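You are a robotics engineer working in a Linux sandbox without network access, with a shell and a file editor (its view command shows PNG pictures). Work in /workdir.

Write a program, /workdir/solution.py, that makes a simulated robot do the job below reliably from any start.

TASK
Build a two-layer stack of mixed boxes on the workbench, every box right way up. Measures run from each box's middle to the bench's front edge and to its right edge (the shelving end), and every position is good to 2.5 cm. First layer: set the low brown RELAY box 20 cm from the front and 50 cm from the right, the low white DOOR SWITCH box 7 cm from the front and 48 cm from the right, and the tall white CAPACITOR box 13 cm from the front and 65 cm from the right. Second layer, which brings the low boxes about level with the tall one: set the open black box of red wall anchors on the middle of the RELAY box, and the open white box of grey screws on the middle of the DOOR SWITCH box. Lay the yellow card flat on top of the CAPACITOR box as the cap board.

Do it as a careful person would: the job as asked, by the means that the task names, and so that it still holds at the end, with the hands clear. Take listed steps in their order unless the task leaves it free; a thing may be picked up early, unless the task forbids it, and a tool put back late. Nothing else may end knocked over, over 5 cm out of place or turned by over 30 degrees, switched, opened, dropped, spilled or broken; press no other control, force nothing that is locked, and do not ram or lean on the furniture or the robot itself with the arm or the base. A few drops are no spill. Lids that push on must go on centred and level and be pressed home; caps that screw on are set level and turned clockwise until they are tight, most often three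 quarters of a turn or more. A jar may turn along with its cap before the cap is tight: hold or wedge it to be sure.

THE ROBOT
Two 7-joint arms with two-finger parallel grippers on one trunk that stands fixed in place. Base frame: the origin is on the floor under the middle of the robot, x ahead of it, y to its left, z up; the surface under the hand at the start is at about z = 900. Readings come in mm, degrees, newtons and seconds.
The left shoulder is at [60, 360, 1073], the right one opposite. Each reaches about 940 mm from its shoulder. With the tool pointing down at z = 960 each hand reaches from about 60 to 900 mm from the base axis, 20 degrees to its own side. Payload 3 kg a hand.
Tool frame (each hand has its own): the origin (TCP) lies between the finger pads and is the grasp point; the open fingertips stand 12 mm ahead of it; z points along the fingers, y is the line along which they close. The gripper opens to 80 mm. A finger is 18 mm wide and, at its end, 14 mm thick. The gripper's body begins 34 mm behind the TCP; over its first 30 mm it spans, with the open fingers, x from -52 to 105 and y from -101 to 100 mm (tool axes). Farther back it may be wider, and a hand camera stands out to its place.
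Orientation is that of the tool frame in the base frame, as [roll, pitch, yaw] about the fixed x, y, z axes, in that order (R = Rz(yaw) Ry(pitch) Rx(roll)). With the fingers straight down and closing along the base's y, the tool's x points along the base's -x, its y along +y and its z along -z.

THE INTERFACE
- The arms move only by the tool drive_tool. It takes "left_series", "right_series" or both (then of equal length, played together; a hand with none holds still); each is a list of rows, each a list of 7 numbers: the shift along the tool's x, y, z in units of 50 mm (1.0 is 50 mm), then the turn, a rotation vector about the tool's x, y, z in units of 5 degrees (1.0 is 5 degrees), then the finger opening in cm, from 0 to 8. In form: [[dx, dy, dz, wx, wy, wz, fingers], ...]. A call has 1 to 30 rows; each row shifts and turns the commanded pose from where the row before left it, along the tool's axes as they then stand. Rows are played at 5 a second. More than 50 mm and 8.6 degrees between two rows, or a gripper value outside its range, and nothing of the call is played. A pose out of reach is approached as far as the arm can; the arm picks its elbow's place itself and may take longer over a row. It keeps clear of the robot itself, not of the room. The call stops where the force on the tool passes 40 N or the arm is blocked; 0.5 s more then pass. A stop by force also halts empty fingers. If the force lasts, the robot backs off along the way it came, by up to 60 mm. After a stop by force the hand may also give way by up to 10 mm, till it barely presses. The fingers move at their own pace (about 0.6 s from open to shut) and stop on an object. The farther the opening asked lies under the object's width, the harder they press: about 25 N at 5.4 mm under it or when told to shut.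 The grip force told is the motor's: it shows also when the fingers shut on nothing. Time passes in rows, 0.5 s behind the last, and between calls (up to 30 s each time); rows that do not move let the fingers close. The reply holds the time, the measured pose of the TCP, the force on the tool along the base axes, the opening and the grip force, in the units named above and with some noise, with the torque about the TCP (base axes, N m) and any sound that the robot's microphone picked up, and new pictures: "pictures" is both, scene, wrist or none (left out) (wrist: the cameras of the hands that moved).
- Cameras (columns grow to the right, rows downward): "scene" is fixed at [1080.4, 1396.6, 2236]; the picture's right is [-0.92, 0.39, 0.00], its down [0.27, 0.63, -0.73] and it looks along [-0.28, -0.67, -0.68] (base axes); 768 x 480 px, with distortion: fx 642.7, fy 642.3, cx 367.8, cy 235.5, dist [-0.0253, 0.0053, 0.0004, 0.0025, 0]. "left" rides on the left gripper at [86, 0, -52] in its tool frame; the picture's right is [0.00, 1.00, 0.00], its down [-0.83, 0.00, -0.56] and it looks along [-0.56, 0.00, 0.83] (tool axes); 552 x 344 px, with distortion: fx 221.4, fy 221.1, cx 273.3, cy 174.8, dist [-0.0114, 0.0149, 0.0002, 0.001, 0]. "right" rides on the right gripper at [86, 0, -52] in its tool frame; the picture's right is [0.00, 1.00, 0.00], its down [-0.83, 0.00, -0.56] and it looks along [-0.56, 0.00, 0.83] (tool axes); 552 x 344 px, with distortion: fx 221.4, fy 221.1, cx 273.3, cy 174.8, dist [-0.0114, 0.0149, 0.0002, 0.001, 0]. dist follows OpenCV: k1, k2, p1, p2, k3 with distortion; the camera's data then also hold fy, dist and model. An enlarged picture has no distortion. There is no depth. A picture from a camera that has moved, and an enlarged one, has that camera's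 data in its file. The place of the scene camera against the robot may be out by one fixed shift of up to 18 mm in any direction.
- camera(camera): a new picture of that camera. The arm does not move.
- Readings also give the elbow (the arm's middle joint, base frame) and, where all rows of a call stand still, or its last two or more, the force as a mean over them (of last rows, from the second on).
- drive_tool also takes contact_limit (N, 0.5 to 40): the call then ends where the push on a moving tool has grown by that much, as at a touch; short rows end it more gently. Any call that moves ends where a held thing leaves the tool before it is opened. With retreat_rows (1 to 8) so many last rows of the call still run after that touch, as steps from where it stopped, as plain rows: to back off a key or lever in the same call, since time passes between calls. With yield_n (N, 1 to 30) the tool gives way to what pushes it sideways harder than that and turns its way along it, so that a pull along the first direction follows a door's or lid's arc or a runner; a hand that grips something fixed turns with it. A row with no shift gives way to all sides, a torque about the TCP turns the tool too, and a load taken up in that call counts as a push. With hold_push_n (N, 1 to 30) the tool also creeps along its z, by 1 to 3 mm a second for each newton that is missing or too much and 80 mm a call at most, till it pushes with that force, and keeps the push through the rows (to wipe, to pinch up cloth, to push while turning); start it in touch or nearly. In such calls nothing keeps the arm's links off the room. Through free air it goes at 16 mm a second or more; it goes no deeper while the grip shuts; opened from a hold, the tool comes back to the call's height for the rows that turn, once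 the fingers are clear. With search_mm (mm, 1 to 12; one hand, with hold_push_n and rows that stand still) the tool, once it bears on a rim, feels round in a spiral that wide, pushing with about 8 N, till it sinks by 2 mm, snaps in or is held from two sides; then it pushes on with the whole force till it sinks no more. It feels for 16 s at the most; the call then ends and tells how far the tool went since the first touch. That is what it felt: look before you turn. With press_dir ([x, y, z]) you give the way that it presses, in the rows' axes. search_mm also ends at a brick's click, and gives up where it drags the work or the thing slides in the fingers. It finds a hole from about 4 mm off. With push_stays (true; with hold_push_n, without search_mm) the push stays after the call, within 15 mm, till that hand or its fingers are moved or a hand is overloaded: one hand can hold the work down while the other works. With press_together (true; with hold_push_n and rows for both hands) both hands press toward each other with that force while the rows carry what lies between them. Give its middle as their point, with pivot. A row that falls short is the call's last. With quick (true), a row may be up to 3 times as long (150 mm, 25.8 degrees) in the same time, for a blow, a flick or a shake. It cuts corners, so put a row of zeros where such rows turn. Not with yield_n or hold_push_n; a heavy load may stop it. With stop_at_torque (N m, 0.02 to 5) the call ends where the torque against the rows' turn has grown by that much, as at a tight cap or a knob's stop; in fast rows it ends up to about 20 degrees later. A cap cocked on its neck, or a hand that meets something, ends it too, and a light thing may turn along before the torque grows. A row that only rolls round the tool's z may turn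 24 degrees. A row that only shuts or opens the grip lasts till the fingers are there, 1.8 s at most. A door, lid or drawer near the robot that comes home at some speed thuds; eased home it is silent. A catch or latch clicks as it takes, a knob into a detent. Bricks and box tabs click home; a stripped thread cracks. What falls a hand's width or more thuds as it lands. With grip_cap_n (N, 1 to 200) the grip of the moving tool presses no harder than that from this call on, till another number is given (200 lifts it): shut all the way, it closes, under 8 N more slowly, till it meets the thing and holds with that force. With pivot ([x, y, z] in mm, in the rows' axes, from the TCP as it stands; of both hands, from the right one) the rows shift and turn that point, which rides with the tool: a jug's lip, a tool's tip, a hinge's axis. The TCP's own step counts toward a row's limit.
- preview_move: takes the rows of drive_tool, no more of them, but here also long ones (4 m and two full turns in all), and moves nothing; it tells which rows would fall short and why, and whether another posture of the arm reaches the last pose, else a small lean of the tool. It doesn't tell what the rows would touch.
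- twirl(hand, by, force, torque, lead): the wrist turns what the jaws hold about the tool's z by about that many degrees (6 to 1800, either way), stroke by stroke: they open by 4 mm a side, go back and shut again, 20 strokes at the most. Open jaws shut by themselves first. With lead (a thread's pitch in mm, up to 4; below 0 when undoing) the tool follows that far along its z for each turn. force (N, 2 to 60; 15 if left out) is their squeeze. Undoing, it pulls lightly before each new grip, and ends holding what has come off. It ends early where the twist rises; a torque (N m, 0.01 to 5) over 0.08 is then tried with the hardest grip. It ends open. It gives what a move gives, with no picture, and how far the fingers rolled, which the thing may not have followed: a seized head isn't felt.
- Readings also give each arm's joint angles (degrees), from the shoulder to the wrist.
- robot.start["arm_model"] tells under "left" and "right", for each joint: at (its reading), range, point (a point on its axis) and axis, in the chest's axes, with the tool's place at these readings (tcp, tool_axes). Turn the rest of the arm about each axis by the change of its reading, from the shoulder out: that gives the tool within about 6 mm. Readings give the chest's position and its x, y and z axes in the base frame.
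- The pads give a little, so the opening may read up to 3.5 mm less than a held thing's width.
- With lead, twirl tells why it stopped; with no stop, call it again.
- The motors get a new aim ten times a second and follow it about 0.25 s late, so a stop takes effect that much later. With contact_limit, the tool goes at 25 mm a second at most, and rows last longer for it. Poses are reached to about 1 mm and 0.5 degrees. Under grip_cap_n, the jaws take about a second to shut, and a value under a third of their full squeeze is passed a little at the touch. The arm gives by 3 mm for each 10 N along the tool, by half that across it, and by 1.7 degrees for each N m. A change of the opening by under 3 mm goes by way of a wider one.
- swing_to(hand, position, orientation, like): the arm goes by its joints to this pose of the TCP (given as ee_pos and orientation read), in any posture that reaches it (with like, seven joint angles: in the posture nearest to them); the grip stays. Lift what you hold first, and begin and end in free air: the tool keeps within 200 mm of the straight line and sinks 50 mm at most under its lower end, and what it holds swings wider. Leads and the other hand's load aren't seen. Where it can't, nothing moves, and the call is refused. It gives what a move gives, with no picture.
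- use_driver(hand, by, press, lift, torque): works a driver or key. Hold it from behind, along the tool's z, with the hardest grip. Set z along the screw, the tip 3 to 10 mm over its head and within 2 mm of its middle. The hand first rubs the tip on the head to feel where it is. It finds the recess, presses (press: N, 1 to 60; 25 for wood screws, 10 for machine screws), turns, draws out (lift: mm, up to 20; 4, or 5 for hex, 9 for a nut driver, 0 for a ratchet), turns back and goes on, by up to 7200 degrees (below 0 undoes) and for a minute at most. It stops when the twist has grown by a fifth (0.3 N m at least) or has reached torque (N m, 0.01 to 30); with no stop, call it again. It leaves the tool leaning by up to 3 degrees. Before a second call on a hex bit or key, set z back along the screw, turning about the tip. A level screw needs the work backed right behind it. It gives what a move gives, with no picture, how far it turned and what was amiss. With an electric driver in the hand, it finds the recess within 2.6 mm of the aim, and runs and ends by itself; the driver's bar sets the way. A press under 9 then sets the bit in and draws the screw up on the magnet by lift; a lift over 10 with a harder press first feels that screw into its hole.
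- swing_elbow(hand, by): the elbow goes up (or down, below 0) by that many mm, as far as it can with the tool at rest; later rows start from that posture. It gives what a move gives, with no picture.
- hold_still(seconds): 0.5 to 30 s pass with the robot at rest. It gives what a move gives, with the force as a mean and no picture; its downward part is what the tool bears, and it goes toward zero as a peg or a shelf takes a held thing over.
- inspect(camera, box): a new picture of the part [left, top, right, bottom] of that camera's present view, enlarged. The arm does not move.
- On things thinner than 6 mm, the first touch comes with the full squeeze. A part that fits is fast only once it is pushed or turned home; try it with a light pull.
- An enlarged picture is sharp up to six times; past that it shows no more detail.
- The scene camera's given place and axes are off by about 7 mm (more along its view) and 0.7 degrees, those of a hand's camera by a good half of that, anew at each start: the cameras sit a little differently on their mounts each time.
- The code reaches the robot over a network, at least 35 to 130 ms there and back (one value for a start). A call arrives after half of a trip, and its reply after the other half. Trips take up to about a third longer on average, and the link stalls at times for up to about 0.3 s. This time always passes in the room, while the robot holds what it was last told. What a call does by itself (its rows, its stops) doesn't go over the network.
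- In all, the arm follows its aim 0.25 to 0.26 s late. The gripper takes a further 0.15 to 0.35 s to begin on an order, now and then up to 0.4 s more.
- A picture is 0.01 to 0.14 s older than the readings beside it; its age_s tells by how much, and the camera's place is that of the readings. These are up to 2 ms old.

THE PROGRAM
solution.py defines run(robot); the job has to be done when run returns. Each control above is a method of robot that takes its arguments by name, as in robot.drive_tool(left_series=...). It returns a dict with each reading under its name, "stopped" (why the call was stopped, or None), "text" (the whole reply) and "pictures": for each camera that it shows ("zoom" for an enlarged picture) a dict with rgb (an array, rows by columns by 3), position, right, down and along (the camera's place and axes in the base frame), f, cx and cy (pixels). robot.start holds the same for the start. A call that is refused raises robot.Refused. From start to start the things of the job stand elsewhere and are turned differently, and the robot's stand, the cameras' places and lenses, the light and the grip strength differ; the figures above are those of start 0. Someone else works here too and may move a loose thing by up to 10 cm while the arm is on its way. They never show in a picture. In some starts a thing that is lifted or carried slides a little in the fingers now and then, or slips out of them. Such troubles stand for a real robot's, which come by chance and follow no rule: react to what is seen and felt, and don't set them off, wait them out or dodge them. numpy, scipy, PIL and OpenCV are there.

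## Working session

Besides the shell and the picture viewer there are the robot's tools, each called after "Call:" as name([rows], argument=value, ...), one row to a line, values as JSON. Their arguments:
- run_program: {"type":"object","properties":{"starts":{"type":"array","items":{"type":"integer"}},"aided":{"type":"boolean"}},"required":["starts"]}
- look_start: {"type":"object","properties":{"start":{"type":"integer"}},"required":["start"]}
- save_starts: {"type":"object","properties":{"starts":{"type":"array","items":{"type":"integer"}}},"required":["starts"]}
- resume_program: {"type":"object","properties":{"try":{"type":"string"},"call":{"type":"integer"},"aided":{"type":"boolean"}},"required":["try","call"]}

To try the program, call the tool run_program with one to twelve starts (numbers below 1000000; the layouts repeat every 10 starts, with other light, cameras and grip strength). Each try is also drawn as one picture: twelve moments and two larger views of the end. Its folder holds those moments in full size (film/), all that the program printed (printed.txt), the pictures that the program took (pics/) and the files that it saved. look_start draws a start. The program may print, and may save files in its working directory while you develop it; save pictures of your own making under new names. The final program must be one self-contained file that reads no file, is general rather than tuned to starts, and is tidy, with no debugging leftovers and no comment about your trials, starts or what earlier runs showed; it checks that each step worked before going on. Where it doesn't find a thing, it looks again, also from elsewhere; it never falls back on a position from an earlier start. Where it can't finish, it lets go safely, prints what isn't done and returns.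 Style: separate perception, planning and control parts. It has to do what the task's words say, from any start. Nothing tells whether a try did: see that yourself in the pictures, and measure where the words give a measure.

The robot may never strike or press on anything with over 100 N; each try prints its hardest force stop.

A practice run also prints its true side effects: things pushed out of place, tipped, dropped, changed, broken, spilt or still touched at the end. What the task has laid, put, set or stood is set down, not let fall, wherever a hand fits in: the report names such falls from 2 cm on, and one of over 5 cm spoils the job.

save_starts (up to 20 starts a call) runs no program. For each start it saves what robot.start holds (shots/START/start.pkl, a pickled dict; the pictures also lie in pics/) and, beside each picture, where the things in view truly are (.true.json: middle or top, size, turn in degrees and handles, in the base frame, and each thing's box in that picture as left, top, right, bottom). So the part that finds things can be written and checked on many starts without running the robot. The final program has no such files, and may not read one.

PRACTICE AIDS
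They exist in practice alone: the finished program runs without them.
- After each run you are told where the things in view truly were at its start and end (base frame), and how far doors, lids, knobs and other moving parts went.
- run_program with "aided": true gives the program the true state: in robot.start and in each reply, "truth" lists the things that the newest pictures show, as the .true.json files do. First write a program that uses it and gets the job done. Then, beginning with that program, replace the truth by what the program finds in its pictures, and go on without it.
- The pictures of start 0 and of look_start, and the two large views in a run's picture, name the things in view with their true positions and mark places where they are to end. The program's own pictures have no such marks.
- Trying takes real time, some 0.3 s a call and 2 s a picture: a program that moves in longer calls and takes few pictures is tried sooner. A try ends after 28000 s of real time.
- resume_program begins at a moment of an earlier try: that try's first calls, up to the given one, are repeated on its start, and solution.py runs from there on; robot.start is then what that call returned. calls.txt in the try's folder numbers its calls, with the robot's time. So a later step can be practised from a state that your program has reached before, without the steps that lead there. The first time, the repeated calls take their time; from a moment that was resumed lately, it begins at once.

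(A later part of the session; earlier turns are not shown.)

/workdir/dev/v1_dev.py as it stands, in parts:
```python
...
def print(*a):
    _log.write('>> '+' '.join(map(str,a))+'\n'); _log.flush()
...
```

View /workdir/runs/016_start48/film.png

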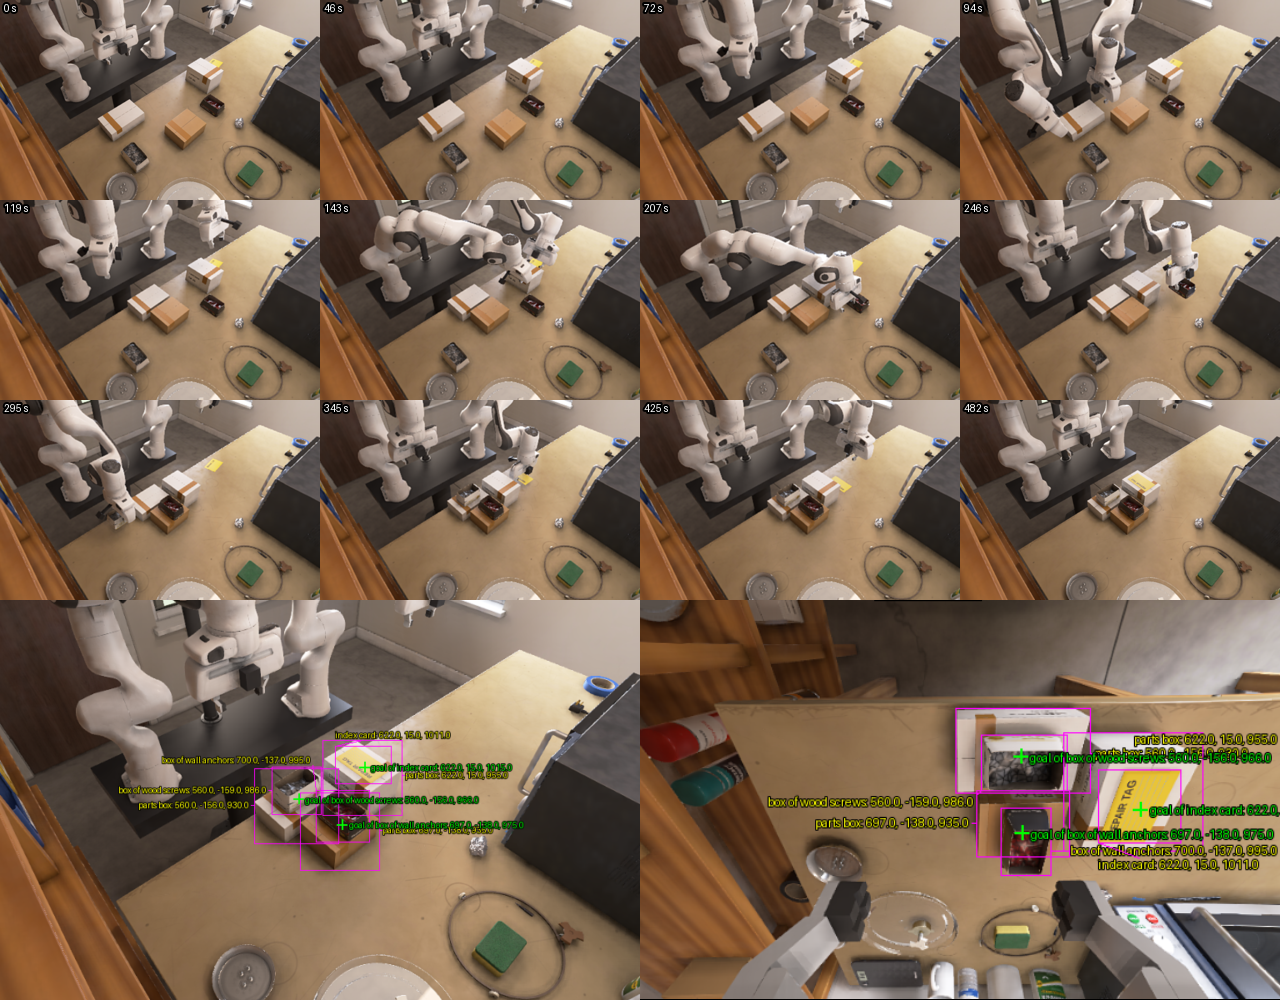

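Call:
run_program(starts=[101,212,323,434,545,656,767,878,989,1090,1108,1219])

```text
start 101: the program ran to its end; ended at 300 s after 194 calls; force stops 0; side effects: none; picture: runs/017_start101/film.png
truly, at the start (base frame, mm): parts box middle [754.0, -89.0, 935.0], turned -90.0 degrees; workbench front top [570.0, 100.0, 900.0], turned -90.0 degrees; parts box middle [510.0, -280.0, 930.0], turned -90.0 degrees; parts box middle [569.0, 181.0, 955.0], turned 0.0 degrees; box of wall anchors middle [744.0, 203.0, 926.0], turned 0.0 degrees; box of wood screws middle [747.0, -357.0, 926.0], turned 0.0 degrees; index card middle [544.0, 415.0, 901.0], turned -170.0 degrees; power dial middle [924.0, 246.0, 1098.0], turned to 120.0 degrees (shut 0.0, open 120.0); time dial middle [924.0, 246.0, 1018.0], turned to 0.0 degrees (shut 0.0, open 300.0); stop button middle [929.0, 268.0, 954.0], slid to -0.0 (shut 0.0, open 2.0); start button middle [929.0, 224.0, 954.0], slid to -0.0 (shut 0.0, open 2.0); microwave door middle [928.0, 494.0, 1056.0], turned to 0.0 degrees (shut 0.0, open 112.0); crumpled foil wrapper middle [902.0, 150.0, 911.0]; tape scrap middle [926.0, 268.0, 901.0], its own corners [[925.0, 286.0, 900.0], [917.0, 252.0, 900.0], [926.0, 250.0, 900.0], [934.0, 284.0, 900.0]], 100% lying open; plastic pry tool middle [923.0, 392.0, 902.0], turned -87.0 degrees
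truly, at the end (base frame, mm): parts box middle [642.0, -88.0, 935.0], turned -90.0 degrees; workbench front top [570.0, 100.0, 900.0], turned -90.0 degrees; parts box middle [507.0, -108.0, 930.0], turned -90.0 degrees; parts box middle [568.0, 64.0, 955.0], turned 0.0 degrees; box of wall anchors middle [641.0, -89.0, 995.0], turned -90.0 degrees; box of wood screws middle [507.0, -108.0, 986.0], turned 89.0 degrees; index card middle [567.0, 64.0, 1011.0], turned 180.0 degrees
truly, parts that move: power dial turns from 0 (shut) to 120 (open) degrees: 120 at the start, 120 to 120 on the way, 120 at the end; time dial turns from 0 (shut) to 300 (open) degrees: 0 at the start, 0 to 0 on the way, 0 at the end; stop button slides from 0 (shut) to 2 (open) mm: -0 at the start, -0 to -0 on the way, -0 at the end; start button slides from 0 (shut) to 2 (open) mm: -0 at the start, -0 to -0 on the way, -0 at the end; microwave door turns from 0 (shut) to 112 (open) degrees: 0 at the start, 0 to 0 on the way, 0 at the end; third roller wheel turns from 0 (shut) to 360 (open) degrees: -0.1 at the start, -0.1 to -0.1 on the way, -0.1 at the end
Done: the RELAY box is 3 mm from its place.
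Done: the DOOR SWITCH box is 2 mm from its place.
Done: the CAPACITOR box is 3 mm from its place.
Done: the box of wall anchors is 1 mm from its place.
Done: the box of screws is 3 mm from its place.
Done: the yellow card is 2 mm from its place.

start 212: the program ran to its end; ended at 329 s after 208 calls; force stops 0; side effects: none; picture: runs/017_start212/film.png
truly, at the start (base frame, mm): parts box middle [800.0, -100.0, 935.0], turned -90.0 degrees; workbench front top [570.0, 100.0, 900.0], turned -90.0 degrees; parts box middle [510.0, -280.0, 930.0], turned -90.0 degrees; parts box middle [554.0, 221.0, 955.0], turned 0.0 degrees; box of wall anchors middle [740.0, 168.0, 926.0], turned 0.0 degrees; box of wood screws middle [699.0, -317.0, 926.0], turned 0.0 degrees; index card middle [511.0, 476.0, 901.0], turned -12.0 degrees; case screw middle [765.0, -455.0, 921.0], turned -90.0 degrees; power dial middle [924.0, 246.0, 1098.0], turned to 120.0 degrees (shut 0.0, open 120.0); case screw middle [765.0, -471.0, 921.0], turned -90.0 degrees; case screw middle [785.0, -463.0, 921.0], turned -90.0 degrees; steel parts dish middle [775.0, -470.0, 915.0], turned -90.0 degrees; case screw middle [785.0, -479.0, 921.0], turned -90.0 degrees; time dial middle [924.0, 246.0, 1018.0], turned to 0.0 degrees (shut 0.0, open 300.0); stop button middle [929.0, 268.0, 954.0], slid to -0.0 (shut 0.0, open 2.0); start button middle [929.0, 224.0, 954.0], slid to -0.0 (shut 0.0, open 2.0)
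truly, at the end (base frame, mm): parts box middle [642.0, -90.0, 935.0], turned -89.0 degrees; workbench front top [570.0, 100.0, 900.0], turned -90.0 degrees; parts box middle [507.0, -111.0, 930.0], turned -90.0 degrees; parts box middle [568.0, 64.0, 955.0], turned 0.0 degrees; box of wall anchors middle [641.0, -93.0, 995.0], turned -89.0 degrees; box of wood screws middle [506.0, -111.0, 986.0], turned 90.0 degrees; index card middle [567.0, 63.0, 1011.0], turned 0.0 degrees
truly, parts that move: power dial turns from 0 (shut) to 120 (open) degrees: 120 at the start, 120 to 120 on the way, 120 at the end; time dial turns from 0 (shut) to 300 (open) degrees: 0 at the start, 0 to 0 on the way, 0 at the end; stop button slides from 0 (shut) to 2 (open) mm: -0 at the start, -0 to -0 on the way, -0 at the end; start button slides from 0 (shut) to 2 (open) mm: -0 at the start, -0 to -0 on the way, -0 at the end; microwave door turns from 0 (shut) to 112 (open) degrees: 0 at the start, 0 to 0 on the way, 0 at the end; third roller wheel turns from 0 (shut) to 360 (open) degrees: -0.1 at the start, -0.1 to -0.1 on the way, -0.1 at the end
RELAY box: the RELAY box is no longer where it was
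Done: the RELAY box is 3 mm from its place.
Done: the DOOR SWITCH box is 3 mm from its place.
Done: the CAPACITOR box is 4 mm from its place.
Done: the box of wall anchors is 3 mm from its place.
Done: the box of screws is 3 mm from its place.
Done: the yellow card is 1 mm from its place.

start 323: the program ran to its end; ended at 314 s after 189 calls; force stops 0; side effects: none; picture: runs/017_start323/film.png
truly, at the start (base frame, mm): parts box middle [800.0, -50.0, 935.0], turned -90.0 degrees; workbench front top [570.0, 150.0, 900.0], turned -90.0 degrees; parts box middle [496.0, -250.0, 930.0], turned -90.0 degrees; parts box middle [555.0, 280.0, 955.0], turned 0.0 degrees; box of wall anchors middle [675.0, 462.0, 926.0], turned 0.0 degrees; box of wood screws middle [720.0, -280.0, 926.0], turned 0.0 degrees; index card middle [583.0, 623.0, 901.0], turned 115.0 degrees; case screw middle [765.0, -405.0, 921.0], turned -90.0 degrees; case screw middle [765.0, -421.0, 921.0], turned -90.0 degrees; case screw middle [785.0, -413.0, 921.0], turned -90.0 degrees; steel parts dish middle [775.0, -420.0, 915.0], turned -90.0 degrees; case screw middle [785.0, -429.0, 921.0], turned -90.0 degrees
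truly, at the end (base frame, mm): parts box middle [638.0, -38.0, 935.0], turned -90.0 degrees; workbench front top [570.0, 150.0, 900.0], turned -90.0 degrees; parts box middle [508.0, -60.0, 930.0], turned -90.0 degrees; parts box middle [568.0, 114.0, 955.0], turned 0.0 degrees; box of wall anchors middle [640.0, -37.0, 995.0], turned 1.0 degrees; box of wood screws middle [507.0, -59.0, 986.0], turned 90.0 degrees; index card middle [566.0, 115.0, 1011.0], turned 179.0 degrees
truly, parts that move: time dial turns from 0 (shut) to 300 (open) degrees: 0 at the start, 0 to 0 on the way, 0 at the end; start button slides from 0 (shut) to 2 (open) mm: -0 at the start, -0 to -0 on the way, -0 at the end; stop button slides from 0 (shut) to 2 (open) mm: -0 at the start, -0 to -0 on the way, -0 at the end; third roller wheel turns from 0 (shut) to 360 (open) degrees: -0.1 at the start, -0.1 to -0.1 on the way, -0.1 at the end; power dial turns from 0 (shut) to 120 (open) degrees: 120 at the start, 120 to 120 on the way, 120 at the end; first roller wheel turns from 0 (shut) to 360 (open) degrees: 0.1 at the start, 0.1 to 0.1 on the way, 0.1 at the end; second roller wheel turns from 0 (shut) to 360 (open) degrees: -0.1 at the start, -0.1 to -0.1 on the way, -0.1 at the end; microwave door turns from 0 (shut) to 112 (open) degrees: 0 at the start, 0 to 0 on the way, 0 at the end
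Done: the RELAY box is 2 mm from its place.
Done: the DOOR SWITCH box is 2 mm from its place.
Done: the CAPACITOR box is 3 mm from its place.
Done: the box of wall anchors is 2 mm from its place.
Done: the box of screws is 4 mm from its place.
Done: the yellow card is 2 mm from its place.

start 434: the program ran to its end; ended at 303 s after 195 calls; force stops 0; side effects: none; picture: runs/017_start434/film.png
truly, at the start (base frame, mm): parts box middle [770.0, -94.0, 935.0], turned -90.0 degrees; workbench front top [620.0, 100.0, 900.0], turned -90.0 degrees; parts box middle [548.0, -291.0, 930.0], turned -90.0 degrees; parts box middle [606.0, 274.0, 955.0], turned 0.0 degrees; box of wall anchors middle [863.0, 308.0, 926.0], turned 0.0 degrees; box of wood screws middle [781.0, -351.0, 926.0], turned 0.0 degrees; index card middle [640.0, 615.0, 901.0], turned 128.0 degrees; case screw middle [815.0, -455.0, 921.0], turned -90.0 degrees; case screw middle [815.0, -471.0, 921.0], turned -90.0 degrees; case screw middle [835.0, -463.0, 921.0], turned -90.0 degrees; steel parts dish middle [825.0, -470.0, 915.0], turned -90.0 degrees; case screw middle [835.0, -479.0, 921.0], turned -90.0 degrees
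truly, at the end (base frame, mm): parts box middle [694.0, -90.0, 935.0], turned -90.0 degrees; workbench front top [620.0, 100.0, 900.0], turned -90.0 degrees; parts box middle [558.0, -109.0, 930.0], turned -90.0 degrees; parts box middle [620.0, 64.0, 955.0], turned 0.0 degrees; box of wall anchors middle [699.0, -90.0, 995.0], turned 1.0 degrees; box of wood screws middle [558.0, -111.0, 986.0], turned 90.0 degrees; index card middle [621.0, 63.0, 1011.0], turned -180.0 degrees
truly, parts that move: power dial turns from 0 (shut) to 120 (open) degrees: 120 at the start, 120 to 120 on the way, 120 at the end; time dial turns from 0 (shut) to 300 (open) degrees: 0 at the start, 0 to 0 on the way, 0 at the end; start button slides from 0 (shut) to 2 (open) mm: -0 at the start, -0 to -0 on the way, -0 at the end; stop button slides from 0 (shut) to 2 (open) mm: -0 at the start, -0 to -0 on the way, -0 at the end; microwave door turns from 0 (shut) to 112 (open) degrees: 0 at the start, 0 to 0 on the way, 0 at the end; third roller wheel turns from 0 (shut) to 360 (open) degrees: -0.1 at the start, -0.1 to -0.1 on the way, -0.1 at the end
Done: the RELAY box is 2 mm from its place.
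Done: the DOOR SWITCH box is 4 mm from its place.
Done: the CAPACITOR box is 2 mm from its place.
Done: the box of wall anchors is 6 mm from its place.
Done: the box of screws is 3 mm from its place.
Done: the yellow card is 1 mm from its place.

start 545: the program ran to its end; ended at 376 s after 232 calls; force stops 0; side effects: none; picture: runs/017_start545/film.png
truly, at the start (base frame, mm): parts box middle [800.0, -100.0, 935.0], turned -90.0 degrees; workbench front top [570.0, 100.0, 900.0], turned -90.0 degrees; parts box middle [510.0, -280.0, 930.0], turned -90.0 degrees; parts box middle [570.0, 200.0, 955.0], turned 0.0 degrees; box of wall anchors middle [703.0, 407.0, 926.0], turned 0.0 degrees; box of wood screws middle [694.0, -359.0, 926.0], turned 0.0 degrees; index card middle [520.0, 496.0, 901.0], turned 8.0 degrees; power dial middle [924.0, 246.0, 1098.0], turned to 120.0 degrees (shut 0.0, open 120.0); time dial middle [924.0, 246.0, 1018.0], turned to 0.0 degrees (shut 0.0, open 300.0); case screw middle [765.0, -455.0, 921.0], turned -90.0 degrees; start button middle [929.0, 224.0, 954.0], slid to -0.0 (shut 0.0, open 2.0); crumpled foil wrapper middle [902.0, 150.0, 911.0]; case screw middle [765.0, -471.0, 921.0], turned -90.0 degrees; stop button middle [929.0, 268.0, 954.0], slid to -0.0 (shut 0.0, open 2.0); case screw middle [785.0, -463.0, 921.0], turned -90.0 degrees; steel parts dish middle [775.0, -470.0, 915.0], turned -90.0 degrees
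truly, at the end (base frame, mm): parts box middle [642.0, -89.0, 935.0], turned -90.0 degrees; workbench front top [570.0, 100.0, 900.0], turned -90.0 degrees; parts box middle [507.0, -107.0, 930.0], turned -89.0 degrees; parts box middle [568.0, 64.0, 955.0], turned 0.0 degrees; box of wall anchors middle [642.0, -90.0, 995.0], turned -89.0 degrees; box of wood screws middle [508.0, -110.0, 986.0], turned 91.0 degrees; index card middle [570.0, 63.0, 1011.0], turned 1.0 degrees
truly, parts that move: power dial turns from 0 (shut) to 120 (open) degrees: 120 at the start, 120 to 120 on the way, 120 at the end; time dial turns from 0 (shut) to 300 (open) degrees: 0 at the start, 0 to 0 on the way, 0 at the end; start button slides from 0 (shut) to 2 (open) mm: -0 at the start, -0 to -0 on the way, -0 at the end; stop button slides from 0 (shut) to 2 (open) mm: -0 at the start, -0 to -0 on the way, -0 at the end; microwave door turns from 0 (shut) to 112 (open) degrees: 0 at the start, 0 to 0 on the way, 0 at the end; third roller wheel turns from 0 (shut) to 360 (open) degrees: -0.1 at the start, -0.1 to -0.1 on the way, -0.1 at the end
box of wall anchors: the box of wall anchors is no longer where it was
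box of wall anchors: stopped in row 10 (left hand): the held thing left the tool; the commanded pose is now the measured one
Done: the RELAY box is 3 mm from its place.
Done: the DOOR SWITCH box is 2 mm from its place.
Done: the CAPACITOR box is 3 mm from its place.
Done: the box of wall anchors is 1 mm from its place.
Done: the box of screws is 2 mm from its place.
Done: the yellow card is 2 mm from its place.

start 656: the program ran to its end; ended at 331 s after 208 calls; force stops 0; side effects: none; picture: runs/017_start656/film.png
truly, at the start (base frame, mm): parts box middle [800.0, -50.0, 935.0], turned -90.0 degrees; workbench front top [570.0, 150.0, 900.0], turned -90.0 degrees; parts box middle [492.0, -184.0, 930.0], turned -90.0 degrees; parts box middle [570.0, 292.0, 955.0], turned 0.0 degrees; box of wall anchors middle [795.0, 219.0, 926.0], turned 0.0 degrees; box of wood screws middle [695.0, -266.0, 926.0], turned 0.0 degrees; index card middle [669.0, 539.0, 901.0], turned 68.0 degrees; case screw middle [765.0, -405.0, 921.0], turned -90.0 degrees; case screw middle [765.0, -421.0, 921.0], turned -90.0 degrees; case screw middle [785.0, -413.0, 921.0], turned -90.0 degrees; steel parts dish middle [775.0, -420.0, 915.0], turned -90.0 degrees; case screw middle [785.0, -429.0, 921.0], turned -90.0 degrees
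truly, at the end (base frame, mm): parts box middle [639.0, -41.0, 935.0], turned -90.0 degrees; workbench front top [570.0, 150.0, 900.0], turned -90.0 degrees; parts box middle [506.0, -60.0, 930.0], turned -90.0 degrees; parts box middle [567.0, 113.0, 955.0], turned 0.0 degrees; box of wall anchors middle [642.0, -41.0, 995.0], turned 1.0 degrees; box of wood screws middle [505.0, -62.0, 986.0], turned 90.0 degrees; index card middle [566.0, 114.0, 1011.0], turned 0.0 degrees
truly, parts that move: power dial turns from 0 (shut) to 120 (open) degrees: 120 at the start, 120 to 120 on the way, 120 at the end; time dial turns from 0 (shut) to 300 (open) degrees: 0 at the start, 0 to 0 on the way, 0 at the end; start button slides from 0 (shut) to 2 (open) mm: -0 at the start, -0 to -0 on the way, -0 at the end; stop button slides from 0 (shut) to 2 (open) mm: -0 at the start, -0 to -0 on the way, -0 at the end; third roller wheel turns from 0 (shut) to 360 (open) degrees: -0.1 at the start, -0.1 to -0.1 on the way, -0.1 at the end; microwave door turns from 0 (shut) to 112 (open) degrees: 0 at the start, 0 to 0 on the way, 0 at the end
CAPACITOR box: the CAPACITOR box is no longer where it was
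Done: the RELAY box is 2 mm from its place.
Done: the DOOR SWITCH box is 3 mm from its place.
Done: the CAPACITOR box is 4 mm from its place.
Done: the box of wall anchors is 3 mm from its place.
Done: the box of screws is 3 mm from its place.
Done: the yellow card is 0 mm from its place.

start 767: the program ran to its end; ended at 326 s after 196 calls; force stops 0; side effects: none; picture: runs/017_start767/film.png
truly, at the start (base frame, mm): parts box middle [755.0, -40.0, 935.0], turned -90.0 degrees; workbench front top [570.0, 150.0, 900.0], turned -90.0 degrees; parts box middle [510.0, -230.0, 930.0], turned -90.0 degrees; parts box middle [579.0, 339.0, 955.0], turned 0.0 degrees; box of wall anchors middle [810.0, 385.0, 926.0], turned 0.0 degrees; box of wood screws middle [698.0, -286.0, 926.0], turned 0.0 degrees; index card middle [676.0, 515.0, 901.0], turned 86.0 degrees; power dial middle [924.0, 296.0, 1098.0], turned to 120.0 degrees (shut 0.0, open 120.0); steel parts dish middle [775.0, -420.0, 915.0], turned -90.0 degrees; time dial middle [924.0, 296.0, 1018.0], turned to 0.0 degrees (shut 0.0, open 300.0)
truly, at the end (base frame, mm): parts box middle [641.0, -40.0, 935.0], turned -90.0 degrees; parts box middle [507.0, -60.0, 930.0], turned -90.0 degrees; parts box middle [568.0, 114.0, 955.0], turned 0.0 degrees; box of wall anchors middle [643.0, -39.0, 995.0], turned 0.0 degrees; box of wood screws middle [507.0, -59.0, 986.0], turned 90.0 degrees; index card middle [570.0, 115.0, 1011.0], turned 180.0 degrees
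truly, parts that move: power dial turns from 0 (shut) to 120 (open) degrees: 120 at the start, 120 to 120 on the way, 120 at the end; time dial turns from 0 (shut) to 300 (open) degrees: 0 at the start, 0 to 0 on the way, 0 at the end; start button slides from 0 (shut) to 2 (open) mm: -0 at the start, -0 to -0 on the way, -0 at the end; stop button slides from 0 (shut) to 2 (open) mm: -0 at the start, -0 to -0 on the way, -0 at the end; third roller wheel turns from 0 (shut) to 360 (open) degrees: -0.1 at the start, -0.1 to -0.1 on the way, -0.1 at the end; microwave door turns from 0 (shut) to 112 (open) degrees: 0 at the start, 0 to 0 on the way, 0 at the end; first roller wheel turns from 0 (shut) to 360 (open) degrees: 0.1 at the start, 0.1 to 0.1 on the way, 0.1 at the end
Done: the RELAY box is 1 mm from its place.
Done: the DOOR SWITCH box is 2 mm from its place.
Done: the CAPACITOR box is 4 mm from its place.
Done: the box of wall anchors is 3 mm from its place.
Done: the box of screws is 3 mm from its place.
Done: the yellow card is 2 mm from its place.

start 878: the program ran to its end; ended at 360 s after 242 calls; force stops 0; side effects: none; picture: runs/017_start878/film.png
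truly, at the start (base frame, mm): parts box middle [803.0, -142.0, 935.0], turned -90.0 degrees; workbench front top [620.0, 50.0, 900.0], turned -90.0 degrees; parts box middle [560.0, -330.0, 930.0], turned -90.0 degrees; parts box middle [631.0, 206.0, 955.0], turned 0.0 degrees; box of wall anchors middle [795.0, 83.0, 926.0], turned 0.0 degrees; box of wood screws middle [755.0, -403.0, 926.0], turned 0.0 degrees; index card middle [574.0, 399.0, 901.0], turned 101.0 degrees; power dial middle [974.0, 196.0, 1098.0], turned to 120.0 degrees (shut 0.0, open 120.0); time dial middle [974.0, 196.0, 1018.0], turned to 0.0 degrees (shut 0.0, open 300.0)
truly, at the end (base frame, mm): parts box middle [690.0, -140.0, 935.0], turned -89.0 degrees; workbench front top [620.0, 50.0, 900.0], turned -90.0 degrees; parts box middle [555.0, -159.0, 930.0], turned -90.0 degrees; parts box middle [615.0, 15.0, 955.0], turned 0.0 degrees; box of wall anchors middle [690.0, -139.0, 995.0], turned 1.0 degrees; box of wood screws middle [555.0, -157.0, 986.0], turned 90.0 degrees; index card middle [615.0, 17.0, 1011.0], turned 180.0 degrees
truly, parts that move: power dial turns from 0 (shut) to 120 (open) degrees: 120 at the start, 120 to 120 on the way, 120 at the end; time dial turns from 0 (shut) to 300 (open) degrees: 0 at the start, 0 to 0 on the way, 0 at the end; start button slides from 0 (shut) to 2 (open) mm: -0 at the start, -0 to -0 on the way, -0 at the end; stop button slides from 0 (shut) to 2 (open) mm: -0 at the start, -0 to -0 on the way, -0 at the end; microwave door turns from 0 (shut) to 112 (open) degrees: 0 at the start, 0 to 0 on the way, 0 at the end; third roller wheel turns from 0 (shut) to 360 (open) degrees: -0.1 at the start, -0.1 to -0.1 on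 the way, -0.1 at the end
CAPACITOR box: the CAPACITOR box is no longer where it was
Done: the RELAY box is 2 mm from its place.
Done: the DOOR SWITCH box is 4 mm from its place.
Done: the CAPACITOR box is 6 mm from its place.
Done: the box of wall anchors is 1 mm from its place.
Done: the box of screws is 4 mm from its place.
Done: the yellow card is 3 mm from its place.

start 989: the program ran to its end; ended at 351 s after 216 calls; force stops 0; side effects: none; picture: runs/017_start989/film.png
truly, at the start (base frame, mm): parts box middle [808.0, -153.0, 935.0], turned -90.0 degrees; workbench front top [620.0, 50.0, 900.0], turned -90.0 degrees; parts box middle [556.0, -322.0, 930.0], turned -90.0 degrees; parts box middle [634.0, 209.0, 955.0], turned 0.0 degrees; box of wall anchors middle [824.0, 291.0, 926.0], turned 0.0 degrees; box of wood screws middle [758.0, -394.0, 926.0], turned 0.0 degrees; index card middle [689.0, 486.0, 901.0], turned -175.0 degrees
truly, at the end (base frame, mm): parts box middle [690.0, -141.0, 935.0], turned -90.0 degrees; workbench front top [620.0, 50.0, 900.0], turned -90.0 degrees; parts box middle [558.0, -159.0, 930.0], turned -90.0 degrees; parts box middle [619.0, 14.0, 955.0], turned 0.0 degrees; box of wall anchors middle [691.0, -140.0, 995.0], turned 2.0 degrees; box of wood screws middle [557.0, -157.0, 986.0], turned 91.0 degrees; index card middle [618.0, 15.0, 1011.0], turned -180.0 degrees
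truly, parts that move: power dial turns from 0 (shut) to 120 (open) degrees: 120 at the start, 120 to 120 on the way, 120 at the end; time dial turns from 0 (shut) to 300 (open) degrees: 0 at the start, 0 to 0 on the way, 0 at the end; start button slides from 0 (shut) to 2 (open) mm: -0 at the start, -0 to -0 on the way, -0 at the end; stop button slides from 0 (shut) to 2 (open) mm: -0 at the start, -0 to -0 on the way, -0 at the end; microwave door turns from 0 (shut) to 112 (open) degrees: 0 at the start, 0 to 0 on the way, 0 at the end; third roller wheel turns from 0 (shut) to 360 (open) degrees: -0.1 at the start, -0.1 to -0.1 on the way, -0.1 at the end
box of wall anchors: the box of wall anchors is no longer where it was
Done: the RELAY box is 2 mm from its place.
Done: the DOOR SWITCH box is 3 mm from its place.
Done: the CAPACITOR box is 4 mm from its place.
Done: the box of wall anchors is 1 mm from its place.
Done: the box of screws is 4 mm from its place.
Done: the yellow card is 1 mm from its place.

start 1090: the program ran to its end; ended at 291 s after 190 calls; force stops 0; side effects: none; picture: runs/017_start1090/film.png
truly, at the start (base frame, mm): parts box middle [800.0, -50.0, 935.0], turned -90.0 degrees; workbench front top [570.0, 150.0, 900.0], turned -90.0 degrees; parts box middle [510.0, -230.0, 930.0], turned -90.0 degrees; parts box middle [586.0, 256.0, 955.0], turned 0.0 degrees; box of wall anchors middle [820.0, 234.0, 926.0], turned 0.0 degrees; box of wood screws middle [703.0, -254.0, 926.0], turned 0.0 degrees; index card middle [587.0, 463.0, 901.0], turned 1.0 degrees; case screw middle [765.0, -405.0, 921.0], turned -90.0 degrees; case screw middle [765.0, -421.0, 921.0], turned -90.0 degrees; case screw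 middle [785.0, -413.0, 921.0], turned -90.0 degrees; steel parts dish middle [775.0, -420.0, 915.0], turned -90.0 degrees; power dial middle [924.0, 296.0, 1098.0], turned to 120.0 degrees (shut 0.0, open 120.0)
truly, at the end (base frame, mm): parts box middle [642.0, -40.0, 935.0], turned -89.0 degrees; workbench front top [570.0, 150.0, 900.0], turned -90.0 degrees; parts box middle [507.0, -61.0, 930.0], turned -90.0 degrees; parts box middle [568.0, 113.0, 955.0], turned 0.0 degrees; box of wall anchors middle [645.0, -40.0, 995.0], turned 1.0 degrees; box of wood screws middle [506.0, -63.0, 986.0], turned 90.0 degrees; index card middle [568.0, 112.0, 1011.0], turned 0.0 degrees
truly, parts that move: power dial turns from 0 (shut) to 120 (open) degrees: 120 at the start, 120 to 120 on the way, 120 at the end; time dial turns from 0 (shut) to 300 (open) degrees: 0 at the start, 0 to 0 on the way, 0 at the end; start button slides from 0 (shut) to 2 (open) mm: -0 at the start, -0 to -0 on the way, -0 at the end; stop button slides from 0 (shut) to 2 (open) mm: -0 at the start, -0 to -0 on the way, -0 at the end; third roller wheel turns from 0 (shut) to 360 (open) degrees: -0.1 at the start, -0.1 to -0.1 on the way, -0.1 at the end; microwave door turns from 0 (shut) to 112 (open) degrees: 0 at the start, 0 to 0 on the way, 0 at the end
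Done: the RELAY box is 3 mm from its place.
Done: the DOOR SWITCH box is 3 mm from its place.
Done: the CAPACITOR box is 3 mm from its place.
Done: the box of wall anchors is 3 mm from its place.
Done: the box of screws is 3 mm from its place.
Done: the yellow card is 0 mm from its place.

start 1108: the program ran to its end; ended at 346 s after 212 calls; force stops 0; side effects: none; picture: runs/017_start1108/film.png
truly, at the start (base frame, mm): parts box middle [803.0, -142.0, 935.0], turned -90.0 degrees; workbench front top [620.0, 50.0, 900.0], turned -90.0 degrees; parts box middle [560.0, -330.0, 930.0], turned -90.0 degrees; parts box middle [631.0, 206.0, 955.0], turned 0.0 degrees; box of wall anchors middle [795.0, 83.0, 926.0], turned 0.0 degrees; box of wood screws middle [755.0, -403.0, 926.0], turned 0.0 degrees; index card middle [574.0, 399.0, 901.0], turned 101.0 degrees; power dial middle [974.0, 196.0, 1098.0], turned to 120.0 degrees (shut 0.0, open 120.0); time dial middle [974.0, 196.0, 1018.0], turned to 0.0 degrees (shut 0.0, open 300.0); stop button middle [979.0, 218.0, 954.0], slid to -0.0 (shut 0.0, open 2.0); start button middle [979.0, 174.0, 954.0], slid to -0.0 (shut 0.0, open 2.0); microwave door middle [977.0, 444.0, 1056.0], turned to 0.0 degrees (shut 0.0, open 112.0)
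truly, at the end (base frame, mm): parts box middle [695.0, -139.0, 935.0], turned -89.0 degrees; workbench front top [620.0, 50.0, 900.0], turned -90.0 degrees; parts box middle [558.0, -155.0, 930.0], turned -90.0 degrees; parts box middle [623.0, 16.0, 955.0], turned 0.0 degrees; box of wall anchors middle [695.0, -138.0, 995.0], turned 1.0 degrees; box of wood screws middle [559.0, -156.0, 986.0], turned 90.0 degrees; index card middle [621.0, 16.0, 1011.0], turned 179.0 degrees
truly, parts that move: power dial turns from 0 (shut) to 120 (open) degrees: 120 at the start, 120 to 120 on the way, 120 at the end; time dial turns from 0 (shut) to 300 (open) degrees: 0 at the start, 0 to 0 on the way, 0 at the end; stop button slides from 0 (shut) to 2 (open) mm: -0 at the start, -0 to -0 on the way, -0 at the end; start button slides from 0 (shut) to 2 (open) mm: -0 at the start, -0 to -0 on the way, -0 at the end; microwave door turns from 0 (shut) to 112 (open) degrees: 0 at the start, 0 to 0 on the way, 0 at the end; third roller wheel turns from 0 (shut) to 360 (open) degrees: -0.1 at the start, -0.1 to -0.1 on the way, -0.1 at the end
Done: the RELAY box is 3 mm from its place.
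Done: the DOOR SWITCH box is 4 mm from its place.
Done: the CAPACITOR box is 3 mm from its place.
Done: the box of wall anchors is 1 mm from its place.
Done: the box of screws is 2 mm from its place.
Done: the yellow card is 1 mm from its place.

start 1219: the program ran to its end; ended at 308 s after 200 calls; force stops 0; side effects: none; picture: runs/017_start1219/film.png
truly, at the start (base frame, mm): parts box middle [808.0, -153.0, 935.0], turned -90.0 degrees; workbench front top [620.0, 50.0, 900.0], turned -90.0 degrees; parts box middle [556.0, -322.0, 930.0], turned -90.0 degrees; parts box middle [634.0, 209.0, 955.0], turned 0.0 degrees; box of wall anchors middle [824.0, 291.0, 926.0], turned 0.0 degrees; box of wood screws middle [758.0, -394.0, 926.0], turned 0.0 degrees; index card middle [689.0, 486.0, 901.0], turned -175.0 degrees
truly, at the end (base frame, mm): parts box middle [690.0, -139.0, 935.0], turned -89.0 degrees; workbench front top [620.0, 50.0, 900.0], turned -90.0 degrees; parts box middle [557.0, -160.0, 930.0], turned -90.0 degrees; parts box middle [618.0, 13.0, 955.0], turned 0.0 degrees; box of wall anchors middle [692.0, -139.0, 995.0], turned 1.0 degrees; box of wood screws middle [555.0, -160.0, 986.0], turned 90.0 degrees; index card middle [620.0, 13.0, 1011.0], turned -179.0 degrees
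truly, parts that move: power dial turns from 0 (shut) to 120 (open) degrees: 120 at the start, 120 to 120 on the way, 120 at the end; time dial turns from 0 (shut) to 300 (open) degrees: 0 at the start, 0 to 0 on the way, 0 at the end; start button slides from 0 (shut) to 2 (open) mm: -0 at the start, -0 to -0 on the way, -0 at the end; stop button slides from 0 (shut) to 2 (open) mm: -0 at the start, -0 to -0 on the way, -0 at the end; microwave door turns from 0 (shut) to 112 (open) degrees: 0 at the start, 0 to 0 on the way, 0 at the end; third roller wheel turns from 0 (shut) to 360 (open) degrees: -0.1 at the start, -0.1 to -0.1 on the way, -0.1 at the end
Done: the RELAY box is 1 mm from its place.
Done: the DOOR SWITCH box is 3 mm from its place.
Done: the CAPACITOR box is 2 mm from its place.
Done: the box of wall anchors is 2 mm from its place.
Done: the box of screws is 4 mm from its place.
Done: the yellow card is 2 mm from its place.
```

```bash
cd /workdir/dev; md5sum ../solution.py v2_final.py ../runs/016_start45/solution.py ../runs/017_start1219/solution.py; python3 - <<'EOF'
import numpy as np
R={101:[(570,100),(642,-88),(507,-108),(568,64),(641,-89),(507,-108),(567,64)],
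212:[(570,100),(642,-90),(507,-111),(568,64),(641,-93),(506,-111),(567,63)],
323:[(570,150),(638,-38),(508,-60),(568,114),(640,-37),(507,-59),(566,115)],
434:[(620,100),(694,-90),(558,-109),(620,64),(699,-90),(558,-111),(621,63)],
545:[(570,100),(642,-89),(507,-107),(568,64),(642,-90),(508,-110),(570,63)],
656:[(570,150),(639,-41),(506,-60),(567,113),(642,-41),(505,-62),(566,114)],
767:[(570,150),(641,-40),(507,-60),(568,114),(643,-39),(507,-59),(570,115)],
878:[(620,50),(690,-140),(555,-159),(615,15),(690,-139),(555,-157),(615,17)],
989:[(620,50),(690,-141),(558,-159),(619,14),(691,-140),(557,-157),(618,15)],
1090:[(570,150),(642,-40),(507,-61),(568,113),(645,-40),(506,-63),(568,112)],
1108:[(620,50),(695,-139),(558,-155),(623,16),(695,-138),(559,-156),(621,16)],
1219:[(620,50),(690,-139),(557,-160),(618,13),(692,-139),(555,-160),(620,13)]}
for s,r in R.items():
    r=np.array(r,float);c=r[0]-[130,690]
    g=np.vstack([c+[[200,500],[70,480],[130,650]],r[1:4]])
    print(s,np.linalg.norm(r[1:]-g,axis=1).round(1))
EOF
echo; grep -v "^Done" ../runs/01[67]_*/printed.txt | cut -c1-150; echo; grep -n "open(\|pickle\|truth\|import \|print(" ../solution.py; grep -n -i "#.*\(trial\|start [0-9]\|run\b\)" ../solution.py; wc -l ../solution.py
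```

```text
7e6dbff1d5712b8543c9354d14609eb8  ../solution.py
7e6dbff1d5712b8543c9354d14609eb8  v2_final.py
7e6dbff1d5712b8543c9354d14609eb8  ../runs/016_start45/solution.py
7e6dbff1d5712b8543c9354d14609eb8  ../runs/017_start1219/solution.py
101 [2.8 3.6 4.5 1.4 0.  1. ]
212 [2.  3.2 4.5 3.2 1.  1.4]
323 [2.8 2.  4.5 2.2 1.4 2.2]
434 [4.  2.2 4.  5.  2.  1.4]
545 [2.2 4.2 4.5 1.  3.2 2.2]
656 [1.4 4.  4.2 3.  2.2 1.4]
767 [1.  3.  4.5 2.2 1.  2.2]
878 [0.  5.1 7.1 1.  2.  2. ]
989 [1.  2.2 4.1 1.4 2.2 1.4]
1090 [2.  3.2 3.6 3.  2.2 1. ]
1108 [5.1 5.4 6.7 1.  1.4 2. ]
1219 [1.  3.  3.6 2.  2.  2. ]

../runs/016_start45/printed.txt:box of screws: stopped in row 4 (right hand): the held thing left the tool; the commanded pose is now the measured one
../runs/016_start46/printed.txt:RELAY box: the RELAY box is no longer where it was
../runs/016_start48/printed.txt:yellow card: stopped in row 2 (left hand): the held thing left the tool; the commanded pose is now the measured one
../runs/016_start49/printed.txt:yellow card: the yellow card slipped out of the fingers
../runs/016_start52/printed.txt:RELAY box: the RELAY box is no longer where it was
../runs/017_start212/printed.txt:RELAY box: the RELAY box is no longer where it was
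../runs/017_start545/printed.txt:box of wall anchors: the box of wall anchors is no longer where it was
../runs/017_start545/printed.txt:box of wall anchors: stopped in row 10 (left hand): the held thing left the tool; the commanded pose is now the measu
../runs/017_start656/printed.txt:CAPACITOR box: the CAPACITOR box is no longer where it was
../runs/017_start878/printed.txt:CAPACITOR box: the CAPACITOR box is no longer where it was
../runs/017_start989/printed.txt:box of wall anchors: the box of wall anchors is no longer where it was

10:import functools
11:import itertools
12:import math
13:from dataclasses import dataclass, field, replace
15:import cv2
16:import numpy as np
17:from scipy.spatial.transform import Rotation
837:                if all(self.is_open(name, a, b) for a, b in legs) and \
859:    def is_open(self, name, start, end):
1062:                if self.is_open(name, thing, place):
1446:                print(f"{name}: {trouble}")
1476:                print(f"Not done: the {name}, or the box that it goes on, was not found.")
1478:                print(f"Not done: the {name} is not in its place.")
1480:                print(f"Done: the {name} is {error_of(name, scene):.0f} mm from its place.")
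1488:        print(f"Stopped early: {refusal}")
1490 ../solution.py
```

View /workdir/runs/017_start545/film.png

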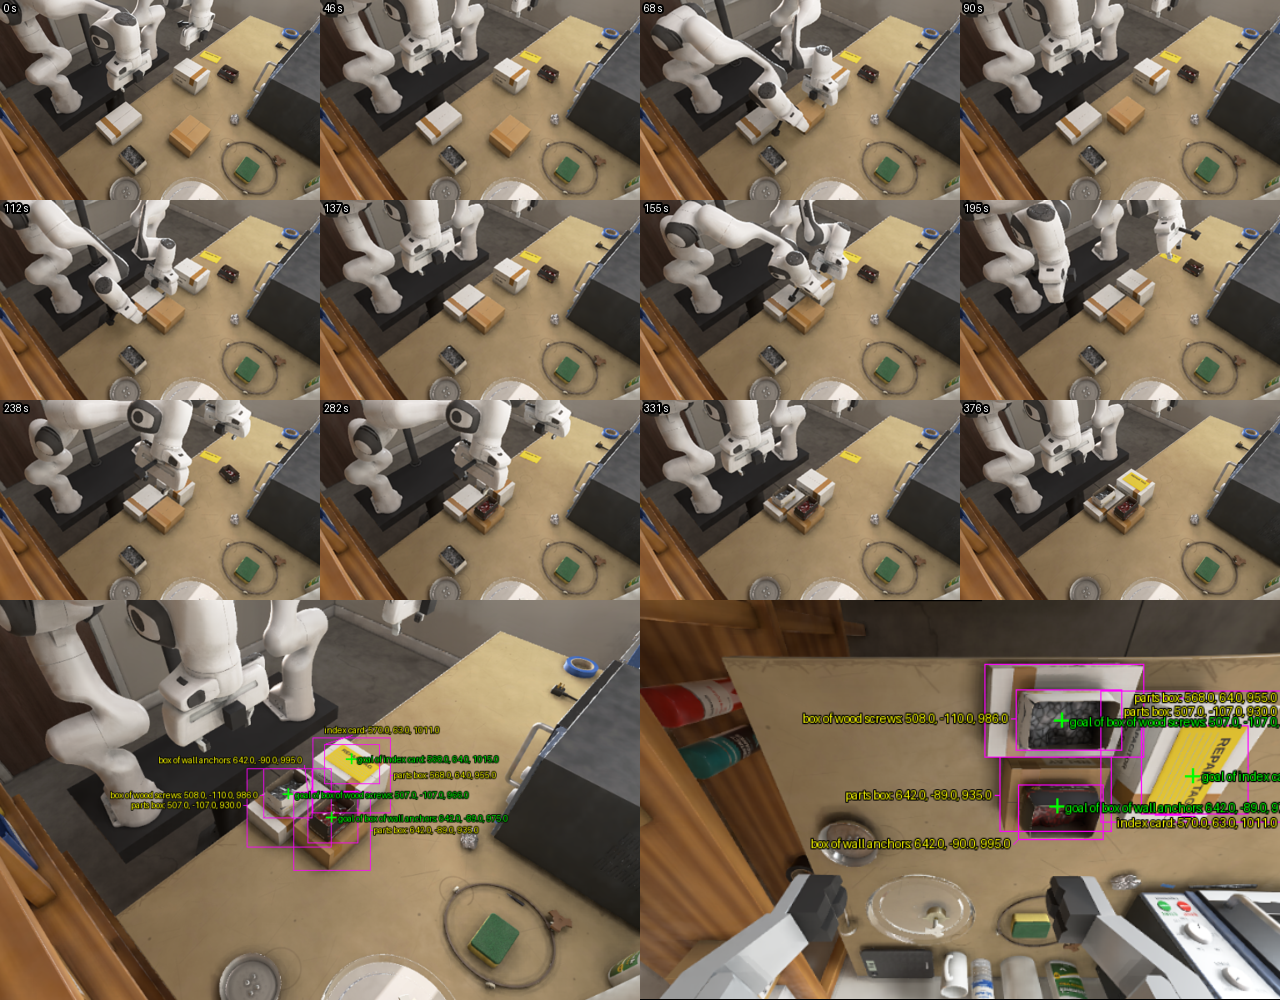

